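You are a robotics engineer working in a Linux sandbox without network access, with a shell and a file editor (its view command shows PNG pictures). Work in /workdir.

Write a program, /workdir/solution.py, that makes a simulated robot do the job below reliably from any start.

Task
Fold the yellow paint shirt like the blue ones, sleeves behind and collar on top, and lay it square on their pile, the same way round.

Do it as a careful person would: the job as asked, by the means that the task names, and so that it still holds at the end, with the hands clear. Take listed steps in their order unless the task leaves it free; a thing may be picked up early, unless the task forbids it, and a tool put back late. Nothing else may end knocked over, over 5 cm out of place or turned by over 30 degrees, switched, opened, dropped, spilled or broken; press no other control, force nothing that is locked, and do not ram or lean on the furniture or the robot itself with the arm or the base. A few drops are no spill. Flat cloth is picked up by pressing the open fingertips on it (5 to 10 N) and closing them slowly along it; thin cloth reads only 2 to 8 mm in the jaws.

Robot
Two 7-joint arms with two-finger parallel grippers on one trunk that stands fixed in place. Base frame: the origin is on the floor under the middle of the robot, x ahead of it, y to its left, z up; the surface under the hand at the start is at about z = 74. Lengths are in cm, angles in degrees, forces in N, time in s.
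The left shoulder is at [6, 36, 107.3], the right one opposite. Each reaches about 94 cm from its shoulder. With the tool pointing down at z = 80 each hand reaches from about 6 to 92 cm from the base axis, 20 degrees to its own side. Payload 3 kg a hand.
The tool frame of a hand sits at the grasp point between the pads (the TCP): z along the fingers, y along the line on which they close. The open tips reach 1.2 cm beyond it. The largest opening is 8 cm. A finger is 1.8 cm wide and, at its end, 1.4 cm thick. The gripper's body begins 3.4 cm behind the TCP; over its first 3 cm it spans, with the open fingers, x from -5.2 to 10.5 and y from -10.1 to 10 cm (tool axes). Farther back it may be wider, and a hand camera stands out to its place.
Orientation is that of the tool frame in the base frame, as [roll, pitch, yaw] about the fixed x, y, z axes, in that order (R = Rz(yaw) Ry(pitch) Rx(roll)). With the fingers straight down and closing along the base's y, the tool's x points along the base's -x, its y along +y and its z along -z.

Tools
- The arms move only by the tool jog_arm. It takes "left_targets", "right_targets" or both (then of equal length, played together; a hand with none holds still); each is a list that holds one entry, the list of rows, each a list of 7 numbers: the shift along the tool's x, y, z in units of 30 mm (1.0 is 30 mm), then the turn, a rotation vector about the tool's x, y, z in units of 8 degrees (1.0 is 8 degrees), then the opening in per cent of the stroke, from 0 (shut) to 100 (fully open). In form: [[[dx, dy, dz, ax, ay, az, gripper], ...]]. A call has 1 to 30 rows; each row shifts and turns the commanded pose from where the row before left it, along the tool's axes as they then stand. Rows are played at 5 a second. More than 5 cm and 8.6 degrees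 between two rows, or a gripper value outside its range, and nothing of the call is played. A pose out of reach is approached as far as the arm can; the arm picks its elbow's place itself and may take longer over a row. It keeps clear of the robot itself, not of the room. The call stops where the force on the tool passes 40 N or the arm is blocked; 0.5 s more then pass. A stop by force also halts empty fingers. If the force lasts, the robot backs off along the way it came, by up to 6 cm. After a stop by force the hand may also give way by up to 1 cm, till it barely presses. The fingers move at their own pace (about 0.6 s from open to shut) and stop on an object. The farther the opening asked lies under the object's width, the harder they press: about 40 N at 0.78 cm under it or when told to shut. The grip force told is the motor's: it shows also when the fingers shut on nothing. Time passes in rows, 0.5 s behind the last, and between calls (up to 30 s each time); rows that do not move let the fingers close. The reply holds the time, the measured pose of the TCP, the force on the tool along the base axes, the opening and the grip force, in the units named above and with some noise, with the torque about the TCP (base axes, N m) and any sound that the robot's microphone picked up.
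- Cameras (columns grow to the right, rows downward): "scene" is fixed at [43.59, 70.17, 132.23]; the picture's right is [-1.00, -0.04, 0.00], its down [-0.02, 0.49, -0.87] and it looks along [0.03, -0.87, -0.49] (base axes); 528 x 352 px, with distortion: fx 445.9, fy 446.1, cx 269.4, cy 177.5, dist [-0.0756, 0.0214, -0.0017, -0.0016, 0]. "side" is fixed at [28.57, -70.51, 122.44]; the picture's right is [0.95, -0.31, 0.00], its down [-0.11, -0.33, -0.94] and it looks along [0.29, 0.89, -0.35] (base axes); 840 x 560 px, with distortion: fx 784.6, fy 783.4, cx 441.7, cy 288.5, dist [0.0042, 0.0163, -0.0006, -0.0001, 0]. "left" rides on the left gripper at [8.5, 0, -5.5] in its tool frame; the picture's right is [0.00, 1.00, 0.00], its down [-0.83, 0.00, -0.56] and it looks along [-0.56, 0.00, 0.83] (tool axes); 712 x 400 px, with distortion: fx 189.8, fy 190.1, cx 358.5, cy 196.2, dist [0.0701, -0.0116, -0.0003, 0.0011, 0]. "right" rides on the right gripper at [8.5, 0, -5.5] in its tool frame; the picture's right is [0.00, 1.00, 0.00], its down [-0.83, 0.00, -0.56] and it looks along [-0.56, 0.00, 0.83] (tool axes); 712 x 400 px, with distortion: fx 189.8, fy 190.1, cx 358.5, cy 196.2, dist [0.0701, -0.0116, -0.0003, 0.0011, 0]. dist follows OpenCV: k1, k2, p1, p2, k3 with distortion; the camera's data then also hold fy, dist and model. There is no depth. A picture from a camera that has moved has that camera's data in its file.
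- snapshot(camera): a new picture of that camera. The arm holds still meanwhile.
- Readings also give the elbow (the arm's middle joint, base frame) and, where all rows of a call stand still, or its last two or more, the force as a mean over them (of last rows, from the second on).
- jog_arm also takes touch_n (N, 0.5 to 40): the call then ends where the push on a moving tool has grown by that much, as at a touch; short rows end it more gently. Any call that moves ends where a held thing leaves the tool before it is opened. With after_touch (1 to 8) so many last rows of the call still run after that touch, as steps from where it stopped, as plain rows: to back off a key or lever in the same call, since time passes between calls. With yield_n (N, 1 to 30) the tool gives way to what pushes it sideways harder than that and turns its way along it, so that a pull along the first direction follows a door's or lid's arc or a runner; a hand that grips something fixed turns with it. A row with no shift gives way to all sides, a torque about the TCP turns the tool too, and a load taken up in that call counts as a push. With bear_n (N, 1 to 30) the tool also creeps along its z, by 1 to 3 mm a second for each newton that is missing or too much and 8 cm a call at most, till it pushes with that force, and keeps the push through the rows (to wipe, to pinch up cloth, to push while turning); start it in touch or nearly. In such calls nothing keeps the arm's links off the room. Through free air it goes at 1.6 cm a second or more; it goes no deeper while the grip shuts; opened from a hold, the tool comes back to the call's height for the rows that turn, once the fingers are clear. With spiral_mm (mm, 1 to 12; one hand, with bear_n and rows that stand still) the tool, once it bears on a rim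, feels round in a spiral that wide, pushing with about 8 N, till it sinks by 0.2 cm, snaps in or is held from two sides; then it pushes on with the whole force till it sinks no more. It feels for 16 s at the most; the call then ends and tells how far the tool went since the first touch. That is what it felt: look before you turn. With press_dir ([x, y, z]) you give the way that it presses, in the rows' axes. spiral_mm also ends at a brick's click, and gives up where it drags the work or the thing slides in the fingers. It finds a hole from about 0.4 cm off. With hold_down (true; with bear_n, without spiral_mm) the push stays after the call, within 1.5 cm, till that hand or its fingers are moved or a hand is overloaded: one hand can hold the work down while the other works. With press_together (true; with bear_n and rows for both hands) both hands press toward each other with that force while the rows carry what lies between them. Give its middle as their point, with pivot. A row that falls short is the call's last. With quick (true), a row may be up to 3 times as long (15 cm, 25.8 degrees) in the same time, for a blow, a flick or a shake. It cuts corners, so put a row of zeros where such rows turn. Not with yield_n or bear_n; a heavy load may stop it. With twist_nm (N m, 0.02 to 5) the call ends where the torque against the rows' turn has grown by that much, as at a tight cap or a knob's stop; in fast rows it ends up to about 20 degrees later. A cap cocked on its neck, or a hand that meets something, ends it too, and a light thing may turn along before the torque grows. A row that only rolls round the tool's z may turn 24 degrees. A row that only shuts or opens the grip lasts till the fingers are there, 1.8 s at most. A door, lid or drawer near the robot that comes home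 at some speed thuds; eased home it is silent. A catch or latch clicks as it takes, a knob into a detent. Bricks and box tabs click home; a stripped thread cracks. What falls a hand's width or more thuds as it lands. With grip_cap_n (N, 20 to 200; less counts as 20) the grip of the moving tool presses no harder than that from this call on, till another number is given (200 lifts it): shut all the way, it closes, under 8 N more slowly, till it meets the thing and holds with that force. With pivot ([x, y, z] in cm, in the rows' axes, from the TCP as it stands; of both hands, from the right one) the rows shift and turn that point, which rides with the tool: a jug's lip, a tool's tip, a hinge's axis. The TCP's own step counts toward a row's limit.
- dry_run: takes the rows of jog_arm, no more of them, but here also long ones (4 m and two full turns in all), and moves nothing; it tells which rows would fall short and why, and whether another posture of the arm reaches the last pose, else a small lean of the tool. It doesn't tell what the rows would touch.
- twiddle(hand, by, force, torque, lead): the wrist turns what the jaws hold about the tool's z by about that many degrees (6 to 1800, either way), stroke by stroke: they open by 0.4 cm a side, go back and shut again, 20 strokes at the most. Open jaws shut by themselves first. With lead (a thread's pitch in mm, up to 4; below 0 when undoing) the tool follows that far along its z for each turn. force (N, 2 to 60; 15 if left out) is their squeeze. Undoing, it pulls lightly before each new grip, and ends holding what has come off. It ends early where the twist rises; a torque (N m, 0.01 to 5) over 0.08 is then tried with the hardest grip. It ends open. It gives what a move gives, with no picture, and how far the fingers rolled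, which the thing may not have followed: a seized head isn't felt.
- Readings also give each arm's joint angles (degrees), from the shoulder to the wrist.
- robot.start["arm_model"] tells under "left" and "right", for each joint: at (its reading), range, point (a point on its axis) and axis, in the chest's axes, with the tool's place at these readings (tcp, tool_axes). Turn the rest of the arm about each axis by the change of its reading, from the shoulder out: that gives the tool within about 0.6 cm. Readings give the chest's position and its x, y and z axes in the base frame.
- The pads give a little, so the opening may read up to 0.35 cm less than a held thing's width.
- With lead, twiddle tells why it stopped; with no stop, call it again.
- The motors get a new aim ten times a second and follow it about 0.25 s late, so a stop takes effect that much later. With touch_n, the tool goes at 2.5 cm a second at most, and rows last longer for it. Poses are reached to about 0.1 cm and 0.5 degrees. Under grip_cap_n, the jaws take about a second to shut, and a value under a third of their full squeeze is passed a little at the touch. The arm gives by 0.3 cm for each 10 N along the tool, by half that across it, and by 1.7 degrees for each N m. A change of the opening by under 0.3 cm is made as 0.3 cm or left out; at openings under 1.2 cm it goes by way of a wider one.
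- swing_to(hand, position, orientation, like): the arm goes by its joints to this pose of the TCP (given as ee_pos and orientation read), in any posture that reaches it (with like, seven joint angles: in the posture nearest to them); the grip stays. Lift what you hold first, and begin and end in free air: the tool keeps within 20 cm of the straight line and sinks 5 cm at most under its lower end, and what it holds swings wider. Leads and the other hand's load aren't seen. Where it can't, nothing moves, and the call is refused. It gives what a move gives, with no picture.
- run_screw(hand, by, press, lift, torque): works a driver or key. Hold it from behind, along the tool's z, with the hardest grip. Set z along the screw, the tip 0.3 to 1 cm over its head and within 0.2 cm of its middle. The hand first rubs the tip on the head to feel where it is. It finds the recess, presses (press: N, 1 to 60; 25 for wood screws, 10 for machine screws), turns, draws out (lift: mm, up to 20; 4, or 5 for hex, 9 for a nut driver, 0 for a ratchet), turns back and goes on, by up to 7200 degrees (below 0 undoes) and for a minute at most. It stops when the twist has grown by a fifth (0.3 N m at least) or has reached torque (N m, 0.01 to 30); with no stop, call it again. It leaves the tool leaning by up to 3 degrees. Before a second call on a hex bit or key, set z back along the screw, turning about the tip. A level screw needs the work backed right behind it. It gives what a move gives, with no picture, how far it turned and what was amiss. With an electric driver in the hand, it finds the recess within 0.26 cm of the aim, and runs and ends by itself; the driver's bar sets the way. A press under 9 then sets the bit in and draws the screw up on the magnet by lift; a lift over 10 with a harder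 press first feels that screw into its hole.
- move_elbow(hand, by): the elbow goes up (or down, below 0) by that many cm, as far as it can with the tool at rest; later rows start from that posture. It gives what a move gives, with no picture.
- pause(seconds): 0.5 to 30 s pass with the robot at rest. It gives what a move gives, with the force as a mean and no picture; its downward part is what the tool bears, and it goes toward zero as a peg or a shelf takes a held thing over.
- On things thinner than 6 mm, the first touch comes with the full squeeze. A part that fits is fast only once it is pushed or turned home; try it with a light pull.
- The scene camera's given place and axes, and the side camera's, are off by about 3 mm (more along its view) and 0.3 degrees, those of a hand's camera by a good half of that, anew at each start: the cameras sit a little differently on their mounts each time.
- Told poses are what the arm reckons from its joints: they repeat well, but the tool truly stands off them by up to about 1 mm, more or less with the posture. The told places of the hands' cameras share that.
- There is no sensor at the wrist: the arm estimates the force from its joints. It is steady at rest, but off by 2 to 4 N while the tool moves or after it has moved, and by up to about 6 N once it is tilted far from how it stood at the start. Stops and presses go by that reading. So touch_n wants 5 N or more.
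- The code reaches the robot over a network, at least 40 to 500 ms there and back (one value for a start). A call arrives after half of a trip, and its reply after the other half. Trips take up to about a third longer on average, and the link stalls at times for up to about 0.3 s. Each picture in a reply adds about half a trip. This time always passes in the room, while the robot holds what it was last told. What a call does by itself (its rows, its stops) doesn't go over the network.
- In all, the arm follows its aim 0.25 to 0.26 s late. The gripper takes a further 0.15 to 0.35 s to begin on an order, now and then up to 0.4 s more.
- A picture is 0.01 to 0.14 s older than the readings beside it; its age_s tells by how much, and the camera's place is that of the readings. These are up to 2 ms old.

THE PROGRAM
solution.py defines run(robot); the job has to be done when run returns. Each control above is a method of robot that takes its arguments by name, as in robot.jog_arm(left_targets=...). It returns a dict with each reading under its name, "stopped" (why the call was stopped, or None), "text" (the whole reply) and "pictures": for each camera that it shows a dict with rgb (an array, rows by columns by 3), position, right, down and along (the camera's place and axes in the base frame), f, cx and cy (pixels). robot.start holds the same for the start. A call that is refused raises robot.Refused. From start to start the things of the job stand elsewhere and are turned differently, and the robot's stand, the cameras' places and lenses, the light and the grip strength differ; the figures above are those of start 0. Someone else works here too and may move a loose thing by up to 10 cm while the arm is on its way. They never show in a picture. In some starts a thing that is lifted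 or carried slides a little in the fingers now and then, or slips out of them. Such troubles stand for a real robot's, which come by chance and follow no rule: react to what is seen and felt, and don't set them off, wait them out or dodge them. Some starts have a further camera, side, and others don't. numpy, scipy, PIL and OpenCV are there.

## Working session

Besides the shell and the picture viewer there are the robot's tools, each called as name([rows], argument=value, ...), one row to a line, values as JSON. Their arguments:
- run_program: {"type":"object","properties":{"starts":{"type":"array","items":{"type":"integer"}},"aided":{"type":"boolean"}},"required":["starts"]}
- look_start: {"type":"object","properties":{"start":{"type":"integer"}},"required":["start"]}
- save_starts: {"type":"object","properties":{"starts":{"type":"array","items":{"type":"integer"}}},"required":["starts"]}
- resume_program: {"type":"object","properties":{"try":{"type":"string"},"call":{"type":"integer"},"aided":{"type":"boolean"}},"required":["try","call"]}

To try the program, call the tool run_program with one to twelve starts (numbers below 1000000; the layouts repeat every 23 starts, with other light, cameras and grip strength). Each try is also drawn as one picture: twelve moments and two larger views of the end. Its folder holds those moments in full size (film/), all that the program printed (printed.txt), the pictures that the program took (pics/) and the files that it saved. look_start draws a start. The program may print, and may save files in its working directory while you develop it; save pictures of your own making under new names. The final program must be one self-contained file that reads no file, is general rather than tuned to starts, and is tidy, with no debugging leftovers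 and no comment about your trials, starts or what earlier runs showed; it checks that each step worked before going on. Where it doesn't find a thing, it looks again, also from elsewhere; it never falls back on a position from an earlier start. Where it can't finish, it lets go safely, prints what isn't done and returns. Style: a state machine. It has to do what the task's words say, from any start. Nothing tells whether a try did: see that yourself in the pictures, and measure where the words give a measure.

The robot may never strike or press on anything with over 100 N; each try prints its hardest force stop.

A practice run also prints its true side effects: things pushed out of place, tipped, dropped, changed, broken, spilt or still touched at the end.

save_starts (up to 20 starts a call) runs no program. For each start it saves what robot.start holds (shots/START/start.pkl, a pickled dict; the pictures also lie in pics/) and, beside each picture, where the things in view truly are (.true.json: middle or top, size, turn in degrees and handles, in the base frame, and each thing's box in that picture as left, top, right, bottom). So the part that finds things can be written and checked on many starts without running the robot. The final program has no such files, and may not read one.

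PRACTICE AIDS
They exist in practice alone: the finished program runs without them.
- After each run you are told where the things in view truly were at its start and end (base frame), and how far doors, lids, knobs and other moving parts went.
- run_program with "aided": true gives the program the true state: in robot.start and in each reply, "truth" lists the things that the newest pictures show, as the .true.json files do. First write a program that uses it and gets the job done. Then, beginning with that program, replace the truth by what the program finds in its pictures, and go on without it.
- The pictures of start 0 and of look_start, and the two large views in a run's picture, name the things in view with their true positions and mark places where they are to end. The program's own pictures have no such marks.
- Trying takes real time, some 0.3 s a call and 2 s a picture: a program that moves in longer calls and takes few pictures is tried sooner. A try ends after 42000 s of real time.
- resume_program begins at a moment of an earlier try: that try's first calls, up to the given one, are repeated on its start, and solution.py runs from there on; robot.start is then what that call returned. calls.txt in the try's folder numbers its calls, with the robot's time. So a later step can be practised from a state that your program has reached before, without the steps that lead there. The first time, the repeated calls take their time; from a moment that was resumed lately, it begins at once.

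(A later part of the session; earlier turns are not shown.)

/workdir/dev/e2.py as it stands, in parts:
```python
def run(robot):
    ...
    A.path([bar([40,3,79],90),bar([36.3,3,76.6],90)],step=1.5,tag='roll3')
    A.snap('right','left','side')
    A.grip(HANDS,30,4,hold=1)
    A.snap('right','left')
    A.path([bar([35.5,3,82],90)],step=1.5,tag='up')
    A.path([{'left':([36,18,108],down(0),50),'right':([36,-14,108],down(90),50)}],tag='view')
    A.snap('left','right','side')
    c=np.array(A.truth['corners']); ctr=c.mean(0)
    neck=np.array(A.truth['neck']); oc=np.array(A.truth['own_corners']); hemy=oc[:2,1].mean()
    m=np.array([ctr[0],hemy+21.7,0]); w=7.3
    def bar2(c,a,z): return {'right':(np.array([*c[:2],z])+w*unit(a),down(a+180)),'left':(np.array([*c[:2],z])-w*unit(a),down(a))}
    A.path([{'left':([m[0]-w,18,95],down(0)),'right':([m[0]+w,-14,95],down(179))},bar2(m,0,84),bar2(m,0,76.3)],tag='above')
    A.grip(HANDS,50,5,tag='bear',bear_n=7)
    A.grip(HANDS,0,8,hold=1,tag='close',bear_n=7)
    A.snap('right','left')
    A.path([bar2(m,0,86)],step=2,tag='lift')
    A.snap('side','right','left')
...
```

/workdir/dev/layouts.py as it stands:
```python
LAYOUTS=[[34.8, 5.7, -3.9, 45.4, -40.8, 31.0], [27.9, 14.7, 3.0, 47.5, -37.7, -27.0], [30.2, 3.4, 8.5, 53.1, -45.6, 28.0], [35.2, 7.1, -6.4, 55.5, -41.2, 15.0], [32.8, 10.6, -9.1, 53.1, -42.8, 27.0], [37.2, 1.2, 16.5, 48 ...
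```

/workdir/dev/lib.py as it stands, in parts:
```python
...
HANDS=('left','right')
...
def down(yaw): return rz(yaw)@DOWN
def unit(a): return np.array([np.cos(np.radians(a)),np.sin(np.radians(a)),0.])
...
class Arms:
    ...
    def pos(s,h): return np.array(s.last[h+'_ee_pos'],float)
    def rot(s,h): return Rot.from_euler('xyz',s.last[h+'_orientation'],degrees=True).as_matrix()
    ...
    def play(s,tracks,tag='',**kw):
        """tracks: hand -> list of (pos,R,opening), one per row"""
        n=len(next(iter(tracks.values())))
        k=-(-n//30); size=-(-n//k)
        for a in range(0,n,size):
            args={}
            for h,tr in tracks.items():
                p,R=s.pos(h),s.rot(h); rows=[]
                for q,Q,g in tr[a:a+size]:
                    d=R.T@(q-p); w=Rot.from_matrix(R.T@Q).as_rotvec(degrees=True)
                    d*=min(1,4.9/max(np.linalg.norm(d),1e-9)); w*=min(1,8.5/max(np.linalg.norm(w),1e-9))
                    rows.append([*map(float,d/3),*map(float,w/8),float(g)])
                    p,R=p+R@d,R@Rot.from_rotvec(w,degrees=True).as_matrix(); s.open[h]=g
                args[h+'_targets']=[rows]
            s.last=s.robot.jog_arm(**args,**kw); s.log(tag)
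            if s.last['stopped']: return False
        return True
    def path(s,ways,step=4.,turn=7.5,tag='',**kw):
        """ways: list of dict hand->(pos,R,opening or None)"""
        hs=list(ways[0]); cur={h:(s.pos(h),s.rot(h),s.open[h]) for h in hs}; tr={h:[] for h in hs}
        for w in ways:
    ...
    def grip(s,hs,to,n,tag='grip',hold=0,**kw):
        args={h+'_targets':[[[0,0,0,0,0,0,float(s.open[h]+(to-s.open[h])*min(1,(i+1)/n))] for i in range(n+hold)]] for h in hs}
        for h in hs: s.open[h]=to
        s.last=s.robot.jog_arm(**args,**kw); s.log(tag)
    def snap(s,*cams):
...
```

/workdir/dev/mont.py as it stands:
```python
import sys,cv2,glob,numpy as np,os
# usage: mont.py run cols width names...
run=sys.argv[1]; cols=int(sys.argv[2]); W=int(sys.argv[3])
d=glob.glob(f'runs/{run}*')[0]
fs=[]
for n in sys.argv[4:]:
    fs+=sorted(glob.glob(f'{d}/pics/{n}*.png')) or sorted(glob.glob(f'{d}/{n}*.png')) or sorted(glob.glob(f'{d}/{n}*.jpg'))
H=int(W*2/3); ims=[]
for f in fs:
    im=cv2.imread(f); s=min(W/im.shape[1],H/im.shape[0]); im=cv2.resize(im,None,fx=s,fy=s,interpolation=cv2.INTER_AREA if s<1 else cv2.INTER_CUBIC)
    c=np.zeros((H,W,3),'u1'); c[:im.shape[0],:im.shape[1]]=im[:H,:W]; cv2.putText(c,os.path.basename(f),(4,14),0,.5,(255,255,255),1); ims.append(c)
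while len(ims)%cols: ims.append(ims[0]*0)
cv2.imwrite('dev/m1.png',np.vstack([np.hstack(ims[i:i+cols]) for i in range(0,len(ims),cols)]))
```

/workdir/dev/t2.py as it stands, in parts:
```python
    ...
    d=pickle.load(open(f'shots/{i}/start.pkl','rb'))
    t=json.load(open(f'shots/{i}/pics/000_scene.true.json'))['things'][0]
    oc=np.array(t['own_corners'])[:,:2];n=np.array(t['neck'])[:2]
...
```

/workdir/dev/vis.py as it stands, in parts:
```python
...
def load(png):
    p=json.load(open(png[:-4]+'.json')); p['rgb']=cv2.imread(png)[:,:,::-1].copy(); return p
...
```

View /workdir/dev/m1.png

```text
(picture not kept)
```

```bash
cd /workdir; python3 - <<'E'
import json,numpy as np
L=[]
for i in range(23):
    t=json.load(open(f'shots/{i}/pics/000_scene.true.json'))['things']
    y=t[0]; oc=np.array(y['own_corners']); hem=(oc[0]+oc[1])/2; d=np.array(y['neck'])-hem
    b=max(t[1:],key=lambda a:a['centre'][2])
    L.append([round(float(hem[0]),1),round(float(hem[1]),1),round(float(np.degrees(np.arctan2(d[1],d[0]))),1),*b['centre'][:2],b['yaw']+90])
open('dev/layouts.py','w').write('LAYOUTS='+repr(L)+'\n')
print(L)
E
cat > dev/e3.py <<'E'
def dry(A,ways,tag):
    args={}
    for h in ways[0]:
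        p,R=A.pos(h),A.rot(h); rows=[]
        for w in ways:
            q,Q=np.asarray(w[h][0],float),w[h][1]
            rows.append([*map(float,R.T@(q-p)/3),*map(float,Rot.from_matrix(R.T@Q).as_rotvec(degrees=True)/8),50.]); p,R=q,Q
        args[h+'_targets']=[rows]
    try:
        r=A.robot.dry_run(**args); print(tag,':',r['text'][:600].replace('\n',' / '),flush=True); return r
    except A.robot.Refused as e: print(tag,'refused',e)
def run(robot):
    A=Arms(robot); half=18.75
    A.path([{'left':([55,25,100],down(-90)),'right':([40,-15,100],down(0))}],tag='go')
    def bar(c,a): return {'left':(np.array(c)+half*unit(a),down(a-180)),'right':(np.array(c)-half*unit(a),down(a))}
    r=dry(A,[bar([50,6,90],0)],'first'); print({k:v for k,v in r.items() if k!='text'})
    for i,(hx,hy,th,*_) in enumerate(LAYOUTS):
        for s in (1,-1):
            c=np.array([hx,hy,0])+20.75*unit(th)+s*9.8*unit(th+90)
            dry(A,[bar(c+90*Z,th),bar(c+75.5*Z,th),bar(c+100*Z,th)],f'L{i} s{s} c{c[:2].round()} th{th}')
    for a in (0,10,20):
        for y in (28,24,20,16,-10,-14,-18):
            dry(A,[bar([50,6,95],a),bar([50,y,95],a),bar([50,y,112],a),bar([50,y,77],a)],f'a{a} y{y}')
    def bar2(c,a,w): return {'left':(np.array(c)+w*unit(a+90),down(a-90)),'right':(np.array(c)-w*unit(a+90),down(a+90))}
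    for a in (0,15,30,45,-30):
        for w in (7.5,6.5):
            dry(A,[bar2([50,5,95],0,15),bar2([50,5,95],a,w),bar2([50,5,76],a,w),bar2([50,5,102],a,w)],f'pair a{a} w{w}')
    for i,(*_,px,py,pa) in enumerate(LAYOUTS):
        c=np.array([px,py,0])
        dry(A,[bar2([50,5,103],0,15),bar2([50,0,103],0,7.5),bar2(c+10*unit(pa)+102*Z,pa,7.5),bar2(c+90*Z,pa,7.5),bar2(c-9*unit(pa)+81*Z,pa,7.5)],f'pile {i}')
E
cat dev/lib.py dev/layouts.py dev/e3.py > solution.py
```

```text
[[34.8, 5.7, -3.9, 45.4, -40.8, 31.0], [27.9, 14.7, 3.0, 47.5, -37.7, -27.0], [30.2, 3.4, 8.5, 53.1, -45.6, 28.0], [35.2, 7.1, -6.4, 55.5, -41.2, 15.0], [32.8, 10.6, -9.1, 53.1, -42.8, 27.0], [37.2, 1.2, 16.5, 48.1, -35.0, -27.0], [26.5, 1.3, -1.8, 43.7, -43.1, -4.0], [37.0, 1.9, 21.3, 49.5, -37.3, 25.0], [33.2, 9.4, -9.7, 52.9, -41.6, -3.0], [34.5, 20.2, -19.4, 47.5, -37.7, 0.0], [28.1, -7.2, -1.5, 43.3, -48.7, -5.0], [32.0, 11.5, -12.4, 50.0, -44.2, -10.0], [30.8, 5.8, -5.4, 45.1, -36.7, -10.0], [29.1, 2.8, 1.8, 51.4, -38.4, 1.0], [29.1, 3.0, -1.0, 54.1, -46.3, -17.0], [31.1, 0.3, 0.9, 60.7, -50.6, 5.0], [27.6, 1.0, 1.9, 53.8, -41.3, 26.0], [30.4, 14.8, 0.2, 53.7, -36.7, -23.0], [32.7, 4.7, -9.9, 47.0, -44.4, 13.0], [34.2, 10.0, 2.7, 52.8, -39.5, -18.0], [30.6, 11.6, -9.2, 42.6, -40.3, 15.0], [34.5, -7.4, 3.3, 42.6, -40.2, 3.0], [34.4, 3.0, 11.2, 51.5, -39.3, -20.0]]
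```

run_program(starts=[0], aided=true)

```text
start 0: the program ran to its end; ended at 13 s after 102 calls; force stops 0; side effects: none; picture: runs/005_start0/film.png
truly, at the start (base frame, cm): yellow paint shirt middle [57.9, 4.1, 74.2], its own corners (two of the hem, then the upper outer ends) [[35.9, 22.3, 74.2], [33.7, -11.0, 74.2], [67.6, -21.9, 74.3], [71.1, 28.5, 74.3]], the middle of its top edge [78.1, 2.7, 74.2], 100% lying open; folded blue paint shirt middle [45.4, -40.8, 77.1], turned -59.0 degrees; folded blue paint shirt middle [45.9, -40.3, 75.0], turned -61.0 degrees
truly, at the end (base frame, cm): yellow paint shirt middle [57.9, 4.1, 74.2], its own corners (two of the hem, then the upper outer ends) [[35.9, 22.3, 74.2], [33.7, -11.0, 74.2], [67.6, -21.9, 74.3], [71.1, 28.5, 74.3]], the middle of its top edge [78.1, 2.7, 74.2], 100% lying open; folded blue paint shirt middle [45.4, -40.8, 77.1], turned -59.0 degrees; folded blue paint shirt middle [45.9, -40.3, 75.0], turned -61.0 degrees
 left hand would fall short: row 3, 4, 5 (row 3: the arm would meet the other arm; short by 20.5 cm and 4.0 degrees; no clear posture reaches the last pose from here)
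pile 12 : left hand would fall short: row 3, 4 (row 3: the arm would meet the other arm; short by 8.9 cm and 2.0 degrees; no clear posture reaches the last pose from here; it does with the tool turned by [9.0, -12.0, 0.0] degrees about the base axes)
pile 13 : left hand would fall short: row 3, 4, 5 (row 3: the arm would meet the other arm; short by 12.8 cm and 0.0 degrees; no clear posture reaches the last pose from here; it does with the tool turned by [-21.0, -22.0, 0.0] degrees about the base axes)
pile 14 : left hand would fall short: row 3, 4, 5 (row 3: the arm would meet the other arm; short by 26.3 cm and 9.0 degrees; no clear posture reaches the last pose from here)
pile 15 : left hand would fall short: row 3, 4, 5 (row 3: the arm would meet the other arm; short by 28.2 cm and 2.0 degrees; no clear posture reaches the last pose from here)
pile 16 : left hand would fall short: row 3, 4, 5 (row 3: the arm would meet the other arm; short by 17.3 cm and 12.0 degrees; no clear posture reaches the last pose from here)
pile 17 : left hand would fall short: row 3, 4, 5 (row 3: the arm would meet the other arm; short by 20.0 cm and 10.0 degrees; no clear posture reaches the last pose from here; it does with the tool turned by [11.0, -28.0, 0.0] degrees about the base axes)
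pile 18 : left hand would fall short: row 3, 4, 5 (row 3: the arm would meet the other arm; short by 14.7 cm and 4.0 degrees; no clear posture reaches the last pose from here; it does with the tool turned by [-16.0, -25.0, 0.0] degrees about the base axes)
pile 19 : left hand would fall short: row 3, 4, 5 (row 3: the arm would meet the other arm; short by 19.6 cm and 8.0 degrees; no clear posture reaches the last pose from here)
pile 20 : left hand would fall short: row 3, 4, 5 (row 3: the arm would meet the other arm; short by 11.1 cm and 5.0 degrees; another posture of the arm reaches the last pose)
pile 21 : left hand would fall short: row 3, 4, 5 (row 3: the arm would meet the other arm; short by 5.6 cm and 0.0 degrees; no clear posture reaches the last pose from here; it does with the tool turned by [1.0, -15.0, 0.0] degrees about the base axes)
pile 22 : left hand would fall short: row 3, 4, 5 (row 3: the arm would meet the other arm; short by 19.5 cm and 9.0 degrees; no clear posture reaches the last pose from here)
```

```bash
cd /workdir; sed -e 's/ hand would fall short//; s/the arm would meet the other arm/OTHER/g; s/no clear posture reaches the last pose from here/noposture/g; s/degrees//g; s/about the base axes//g; s/it does with the tool turned by/lean/g' runs/005_start0/printed.txt | grep -v '^pile' | cut -c1-200
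```

```text
go 3.2  | l [55.0, 25.0, 100.0] y90.0 Fz0.0 g8.0 | r [40.0, -15.2, 99.9] y-180.0 Fz-1.5 g8.0
first : every row is in reach
{'stopped': None, 'every row is in reach': '', 'truth': [{'name': 'yellow paint shirt', 'centre': [57.9, 4.1, 74.2], 'corners': [[33.7, -11.0, 74.2], [67.6, -21.9, 74.3], [71.1, 28.5, 74.3], [35.9, 22
L0 s1 c[56. 14.] th-3.9 : every row is in reach
L0 s-1 c[55. -5.] th-3.9 : left: row 3 (row 3: the arm is stretched; short by 2.3 cm and 0.0 ; noposture; lean [-2.0, -30.0, 0.0]  )
L1 s1 c[48. 26.] th3.0 : every row is in reach
L1 s-1 c[49.  6.] th3.0 : every row is in reach
L2 s1 c[49. 16.] th8.5 : every row is in reach
L2 s-1 c[52. -3.] th8.5 : every row is in reach
L3 s1 c[57. 15.] th-6.4 : every row is in reach
L3 s-1 c[55. -5.] th-6.4 : left: row 3 (row 3: the arm is stretched; short by 1.3 cm and 0.0 ; noposture; lean [-3.0, -30.0, 0.0]  )
L4 s1 c[55. 17.] th-9.1 : every row is in reach
L4 s-1 c[52. -2.] th-9.1 : every row is in reach
L5 s1 c[54. 16.] th16.5 : every row is in reach
L5 s-1 c[60. -2.] th16.5 : every row is in reach
L6 s1 c[48. 10.] th-1.8 : every row is in reach
L6 s-1 c[47. -9.] th-1.8 : every row is in reach
L7 s1 c[53. 19.] th21.3 : every row is in reach
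L7 s-1 c[60.  0.] th21.3 : every row is in reach
L8 s1 c[55. 16.] th-9.7 : every row is in reach
L8 s-1 c[52. -4.] th-9.7 : every row is in reach
L9 s1 c[57. 23.] th-19.4 : every row is in reach
L9 s-1 c[51.  4.] th-19.4 : every row is in reach
L10 s1 c[49.  2.] th-1.5 : every row is in reach
L10 s-1 c[ 49. -18.] th-1.5 : left: row 1, 2, 3 (row 1: the arm is stretched; short by 1.4 cm and 3.0 ; noposture; lean [-22.0, -21.0, 0.0]  )
L11 s1 c[54. 17.] th-12.4 : every row is in reach
L11 s-1 c[50. -3.] th-12.4 : every row is in reach
L12 s1 c[52. 14.] th-5.4 : every row is in reach
L12 s-1 c[51. -6.] th-5.4 : every row is in reach
L13 s1 c[50. 13.] th1.8 : every row is in reach
L13 s-1 c[50. -6.] th1.8 : every row is in reach
L14 s1 c[50. 12.] th-1.0 : every row is in reach
L14 s-1 c[50. -7.] th-1.0 : every row is in reach
L15 s1 c[52. 10.] th0.9 : every row is in reach
L15 s-1 c[52. -9.] th0.9 : every row is in reach
L16 s1 c[48. 11.] th1.9 : every row is in reach
L16 s-1 c[49. -8.] th1.9 : every row is in reach
L17 s1 c[51. 25.] th0.2 : every row is in reach
L17 s-1 c[51.  5.] th0.2 : every row is in reach
L18 s1 c[55. 11.] th-9.9 : every row is in reach
L18 s-1 c[51. -9.] th-9.9 : every row is in reach
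L19 s1 c[54. 21.] th2.7 : every row is in reach
L19 s-1 c[55.  1.] th2.7 : every row is in reach
L20 s1 c[53. 18.] th-9.2 : every row is in reach
L20 s-1 c[50. -1.] th-9.2 : every row is in reach
L21 s1 c[55.  4.] th3.3 : every row is in reach
L21 s-1 c[ 56. -16.] th3.3 : left: row 1, 2, 3 (row 1: the arm is stretched; short by 5.5 cm and 10.0 ; noposture)
L22 s1 c[53. 17.] th11.2 : every row is in reach
L22 s-1 c[57. -3.] th11.2 : every row is in reach
a0 y28 : every row is in reach
a0 y24 : every row is in reach
a0 y20 : every row is in reach
a0 y16 : every row is in reach
a0 y-10 : left: row 3 (row 3: the arm is stretched; short by 4.8 cm and 0.0 ; another posture of the arm reaches the last pose)
a0 y-14 : left: row 3, 4 (row 3: the arm is stretched; short by 16.0 cm and 0.0 ; another posture of the arm reaches the last pose)
a0 y-18 : left: row 2, 3, 4 (row 2: the arm is stretched; short by 4.0 cm and 0.0 ; noposture)
a10 y28 : every row is in reach
a10 y24 : every row is in reach
a10 y20 : every row is in reach
a10 y16 : every row is in reach
a10 y-10 : every row is in reach
a10 y-14 : left: row 3 (row 3: the arm is stretched; short by 5.4 cm and 0.0 ; another posture of the arm reaches the last pose)
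a10 y-18 : left: row 2, 3, 4 (row 2: the arm is stretched; short by 0.4 cm and 0.0 ; noposture; lean [-17.0, -25.0, 0.0]  )
a20 y28 : every row is in reach
a20 y24 : every row is in reach
a20 y20 : every row is in reach
a20 y16 : every row is in reach
a20 y-10 : every row is in reach
a20 y-14 : every row is in reach
a20 y-18 : left: row 3 (row 3: the arm is stretched; short by 4.9 cm and 0.0 ; another posture of the arm reaches the last pose)
pair a0 w7.5 : every row is in reach
pair a0 w6.5 : every row is in reach
pair a15 w7.5 : every row is in reach
pair a15 w6.5 : every row is in reach
pair a30 w7.5 : every row is in reach
pair a30 w6.5 : every row is in reach
pair a45 w7.5 : every row is in reach
pair a45 w6.5 : left: row 2, 3 (row 2: OTHER; short by 0.8 cm and 3.0 ; another posture of the arm reaches the last pose)
pair a-30 w7.5 : every row is in reach
pair a-30 w6.5 : every row is in reach
```

```bash
cd /workdir; python3 - <<'E'
s=open('dev/lib.py').read()
s=s.replace("""            if s.last['stopped']: return False
""","""            if s.last['stopped']: return False
            if 'touch_n' not in kw and 'bear_n' not in kw and any(np.linalg.norm(s.pos(h)-tr[min(a+size,n)-1][0])>1 for h,tr in tracks.items()):
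                print('SHORT',[l for l in s.last['text'].split('\\n') if not l.startswith(('left_','right_','chest'))]); return False
""")
s+='''
def bar(c,a,half=18.75): return {'left':(np.array(c)+half*unit(a),down(a-180)),'right':(np.array(c)-half*unit(a),down(a))}
def pair(c,a,z,w=7.5):
    c=np.array([c[0],c[1],z]); return {'left':(c+w*unit(a+90),down(a-90)),'right':(c-w*unit(a+90),down(a+90))}
def wg(way,g): return {h:(*v[:2],g) for h,v in way.items()}
'''
open('dev/lib.py','w').write(s)
E
cat > dev/e4.py <<'E'
def run(robot):
    A=Arms(robot)
    y=[t for t in robot.start['truth'] if 'yellow' in t['name']][0]
    oc=np.array(y['own_corners']); hem=(oc[0]+oc[1])/2; d=np.array(y['neck'])-hem; hem[2]=0
    th=np.degrees(np.arctan2(d[1],d[0]))
    c=hem+20.75*unit(th)+9.8*unit(th+90)
    A.path([{'left':([58,25,98],down(-90),50),'right':([42,-10,98],down(th),50)},bar(c+83*Z,th),bar(c+76.1*Z,th)],step=4.8,turn=8.4,tag='above')
    A.grip(HANDS,50,4,tag='bear',bear_n=7)
    A.grip(HANDS,0,4,hold=1,tag='close',bear_n=7)
    a=4; o=np.array([50,24,0.]); d=unit(a-90)
    def at(s,z): return bar(o+s*d+z*Z,a)
    A.path([bar(c+80*Z,th),bar(c+4*unit(th-90)+100*Z,th),at(2,111),at(0,111)],step=3,tag='hang')
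    A.path([at(0,109),at(19,92),at(31,80.5),at(28,79.5),at(3,79.5)],step=2.2,tag='roll')
    A.snap('right','left')
    A.path([at(0.5,79.5)],step=1.5,tag='roll')
    A.snap('right','left')
    A.path([at(-1,76.6)],step=1.5,tag='roll')
    A.snap('right','left')
    A.grip(HANDS,30,1,hold=1)
    A.path([at(-2,82),{'left':([52,38,100],down(-90),65),'right':([40,5,105],down(0),65)}],tag='view')
    A.snap('right','left','side')
    oc=np.array(A.truth['own_corners']); c=np.array(A.truth['corners']); ctr=c.mean(0); u=unit(a)
    m=ctr+u*((oc[:2].mean(0)-ctr)@u+21.7); m[2]=0
    A.path([{'right':pair(m,a,95,12)['right'],'left':pair(m,a,95,12)['left']},pair(m,a,82),pair(m,a,76.5)],step=4.8,turn=8.4,tag='above')
    A.grip(HANDS,65,4,tag='bear',bear_n=8)
    A.grip(HANDS,0,5,hold=1,tag='close',bear_n=8)
    A.snap('right','left')
    A.path([pair(m,a,86)],step=2,tag='lift')
    A.snap('right','left')
    if min(A.last[h+'_finger_gap'] for h in HANDS)<.55: return
    if not A.path([pair(m,a,100),pair([64,0],0,100)],step=2.5,turn=6,tag='hang'): return
    A.snap('scene','right','left')
    A.path([pair([64,0],0,98),pair([51,0],0,84.5),pair([41,0],0,77.3)],step=2,tag='lay')
    A.snap('right','left')
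    A.grip(HANDS,35,1,hold=1)
    A.path([pair([40,0],0,84),{'left':([40,28,100],down(-45),50),'right':([40,0,103],down(0),50)}],tag='view')
    A.snap('right','left','side','scene')
E
cat dev/lib.py dev/e4.py > solution.py
```

```text
(no output)
```

run_program(starts=[0], aided=true)

```text
start 0: the program ran to its end; ended at 48 s after 27 calls; force stops 0; side effects: paint shirt is still touched; picture: runs/006_start0/film.png
truly, at the start (base frame, cm): yellow paint shirt middle [57.9, 4.1, 74.2], its own corners (two of the hem, then the upper outer ends) [[35.9, 22.3, 74.2], [33.7, -11.0, 74.2], [67.6, -21.9, 74.3], [71.1, 28.5, 74.3]], the middle of its top edge [78.1, 2.7, 74.2], 100% lying open; folded blue paint shirt middle [45.4, -40.8, 77.1], turned -59.0 degrees; folded blue paint shirt middle [45.9, -40.3, 75.0], turned -61.0 degrees
truly, at the end (base frame, cm): yellow paint shirt middle [51.8, 18.1, 78.0], its own corners (two of the hem, then the upper outer ends) [[36.7, 20.9, 74.2], [36.9, 16.4, 74.2], [56.2, 21.7, 74.1], [57.9, 12.7, 75.2]], the middle of its top edge [65.9, 17.9, 74.2], 35% lying open
10.6] y3.7 Fz-0.8 g0.35 | r [31.4, 22.6, 110.8] y-175.8 Fz-1.0 g0.35
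roll 23.8  | l [70.7, -1.0, 84.6] y4.1 Fz0.0 g0.35 | r [33.1, -3.7, 84.7] y-175.9 Fz-0.6 g0.35
roll 27.8  | l [68.8, 22.3, 79.4] y4.0 Fz-0.4 g0.35 | r [31.6, 19.7, 79.6] y-176.1 Fz-1.0 g0.35
  T centre=[53.2, 15.6, 75.3] corners=[[29.8, 19.9, 77.9], [31.0, 5.3, 74.2], [75.2, 10.6, 74.6], [74.3, 20.7, 76.5]] top_z=79.6 own_corners=[[29.8, 17.6, 74.3], [30.3, 14.7, 74.2], [62.9, 21.9, 74.1], [65.1, 10.6, 74.6]] neck=[73.1, 15.7, 74.5]
roll 29.1  | l [68.8, 24.8, 79.5] y4.0 Fz-0.8 g0.35 | r [31.3, 22.1, 79.5] y-176.1 Fz-2.4 g0.35
  T centre=[53.1, 17.5, 75.3] corners=[[29.5, 22.3, 77.8], [31.0, 6.7, 74.2], [73.9, 11.2, 74.8], [72.1, 25.0, 78.1]] top_z=79.5 own_corners=[[29.7, 19.9, 74.3], [30.2, 15.0, 74.2], [62.8, 22.9, 74.1], [65.0, 13.0, 74.6]] neck=[73.0, 18.2, 74.6]
roll 30.6  | l [68.6, 26.4, 76.7] y3.9 Fz1.2 g0.35 | r [31.2, 23.7, 76.7] y-176.2 Fz-0.1 g0.35
  T centre=[53.0, 18.4, 74.8] corners=[[29.5, 23.9, 75.0], [31.0, 7.2, 74.3], [73.9, 12.0, 74.9], [72.0, 26.5, 75.4]] top_z=76.8 own_corners=[[29.7, 20.0, 74.2], [30.2, 15.4, 74.2], [62.7, 23.3, 74.1], [65.0, 13.6, 74.6]] neck=[73.1, 19.0, 74.2]
grip 32.3  | l [68.6, 26.3, 76.6] y3.9 Fz0.6 g2.35 | r [31.2, 23.7, 76.7] y-175.9 Fz-0.5 g2.35
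view 35.7  | l [52.0, 38.0, 100.0] y90.5 Fz-0.1 g5.16 | r [40.1, 5.0, 105.0] y179.8 Fz-1.0 g5.16
  T centre=[53.0, 18.4, 74.7] corners=[[29.4, 24.4, 74.7], [31.0, 7.2, 74.3], [73.9, 12.0, 74.9], [71.5, 26.8, 74.6]] top_z=76.3 own_corners=[[29.8, 20.0, 74.2], [30.2, 15.4, 74.1], [62.6, 23.3, 74.1], [65.0, 13.6, 74.6]] neck=[73.0, 19.0, 74.2]
above 40.2  | l [51.2, 25.0, 76.6] y93.5 Fz1.0 g5.16 | r [52.2, 10.2, 76.6] y-85.6 Fz-2.9 g5.16
bear 41.6  | l [51.2, 25.1, 76.1] y93.6 Fz4.5 g5.16 | r [52.3, 10.2, 75.6] y-85.6 Fz9.3 g5.16
close 45.8  | l [51.2, 25.1, 75.7] y93.5 Fz8.0 g0.49 | r [52.4, 10.3, 75.6] y-85.9 Fz7.8 g0.52
  T centre=[52.7, 18.4, 74.7] corners=[[32.3, 25.5, 75.3], [33.3, 7.7, 75.1], [71.6, 12.0, 75.0], [69.1, 26.8, 74.6]] top_z=76.9 own_corners=[[32.2, 20.7, 74.2], [32.5, 15.5, 74.1], [60.8, 23.1, 74.1], [62.8, 13.4, 74.7]] neck=[70.6, 18.9, 74.2]
lift 48.0  | l [51.2, 25.1, 85.7] y93.9 Fz-1.4 g0.49 | r [52.2, 10.0, 85.5] y-85.8 Fz-0.9 g0.52
  T centre=[51.8, 18.1, 78.0] corners=[[36.5, 26.0, 75.2], [37.3, 8.5, 74.8], [66.6, 11.0, 75.0], [64.9, 25.8, 74.6]] top_z=86.6 own_corners=[[36.7, 20.9, 74.2], [36.9, 16.4, 74.2], [56.2, 21.7, 74.1], [57.9, 12.7, 75.2]] neck=[65.9, 17.9, 74.2]
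```

```bash
cd /workdir; head -5 runs/006_start0/printed.txt;  cat runs/006_start0/calls.txt | tr '\n' ';'; ls runs/006_start0/pics/*.png | xargs -n1 basename | tr '\n' ' '; rm -f runs/006_start0/pics/000*; python3 dev/mont.py 006 3 640 0
```

```text
above 5.8  | l [74.9, 12.7, 76.1] y-3.7 Fz-0.5 g4.0 | r [37.4, 15.3, 76.0] y176.4 Fz-0.9 g4.0
bear 7.2  | l [75.0, 12.7, 75.5] y-3.7 Fz6.9 g4.0 | r [37.4, 15.4, 75.5] y176.3 Fz8.1 g4.0
close 15.4  | l [75.0, 12.7, 75.5] y-3.8 Fz6.3 g0.38 | r [37.4, 15.4, 75.5] y176.0 Fz7.0 g0.35
hang 19.4  | l [68.8, 25.4, 110.6] y3.7 Fz-0.8 g0.35 | r [31.4, 22.6, 110.8] y-175.8 Fz-1.0 g0.35
roll 23.8  | l [70.7, -1.0, 84.6] y4.1 Fz0.0 g0.35 | r [33.1, -3.7, 84.7] y-175.9 Fz-0.6 g0.35
1 5.8 s jog_arm;2 7.2 s jog_arm;3 15.4 s jog_arm;4 19.4 s jog_arm;5 23.8 s jog_arm;6 27.8 s jog_arm;7 27.9 s snapshot;8 28.0 s snapshot;9 29.1 s jog_arm;10 29.2 s snapshot;11 29.4 s snapshot;12 30.6 s jog_arm;13 30.7 s snapshot;14 30.9 s snapshot;15 32.3 s jog_arm;16 35.7 s jog_arm;17 35.8 s snapshot;18 36.0 s snapshot;19 36.1 s snapshot;20 40.2 s jog_arm;21 41.6 s jog_arm;22 45.8 s jog_arm;23 45.9 s snapshot;24 46.1 s snapshot;25 48.0 s jog_arm;26 48.0 s snapshot;27 48.2 s snapshot;000_left.png 000_right.png 000_scene.png 000_side.png 010_right.png 011_left.png 014_right.png 015_left.png 017_right.png 018_left.png 022_right.png 023_left.png 024_side.png 029_right.png 030_left.png 033_right.png 034_left.png 
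```

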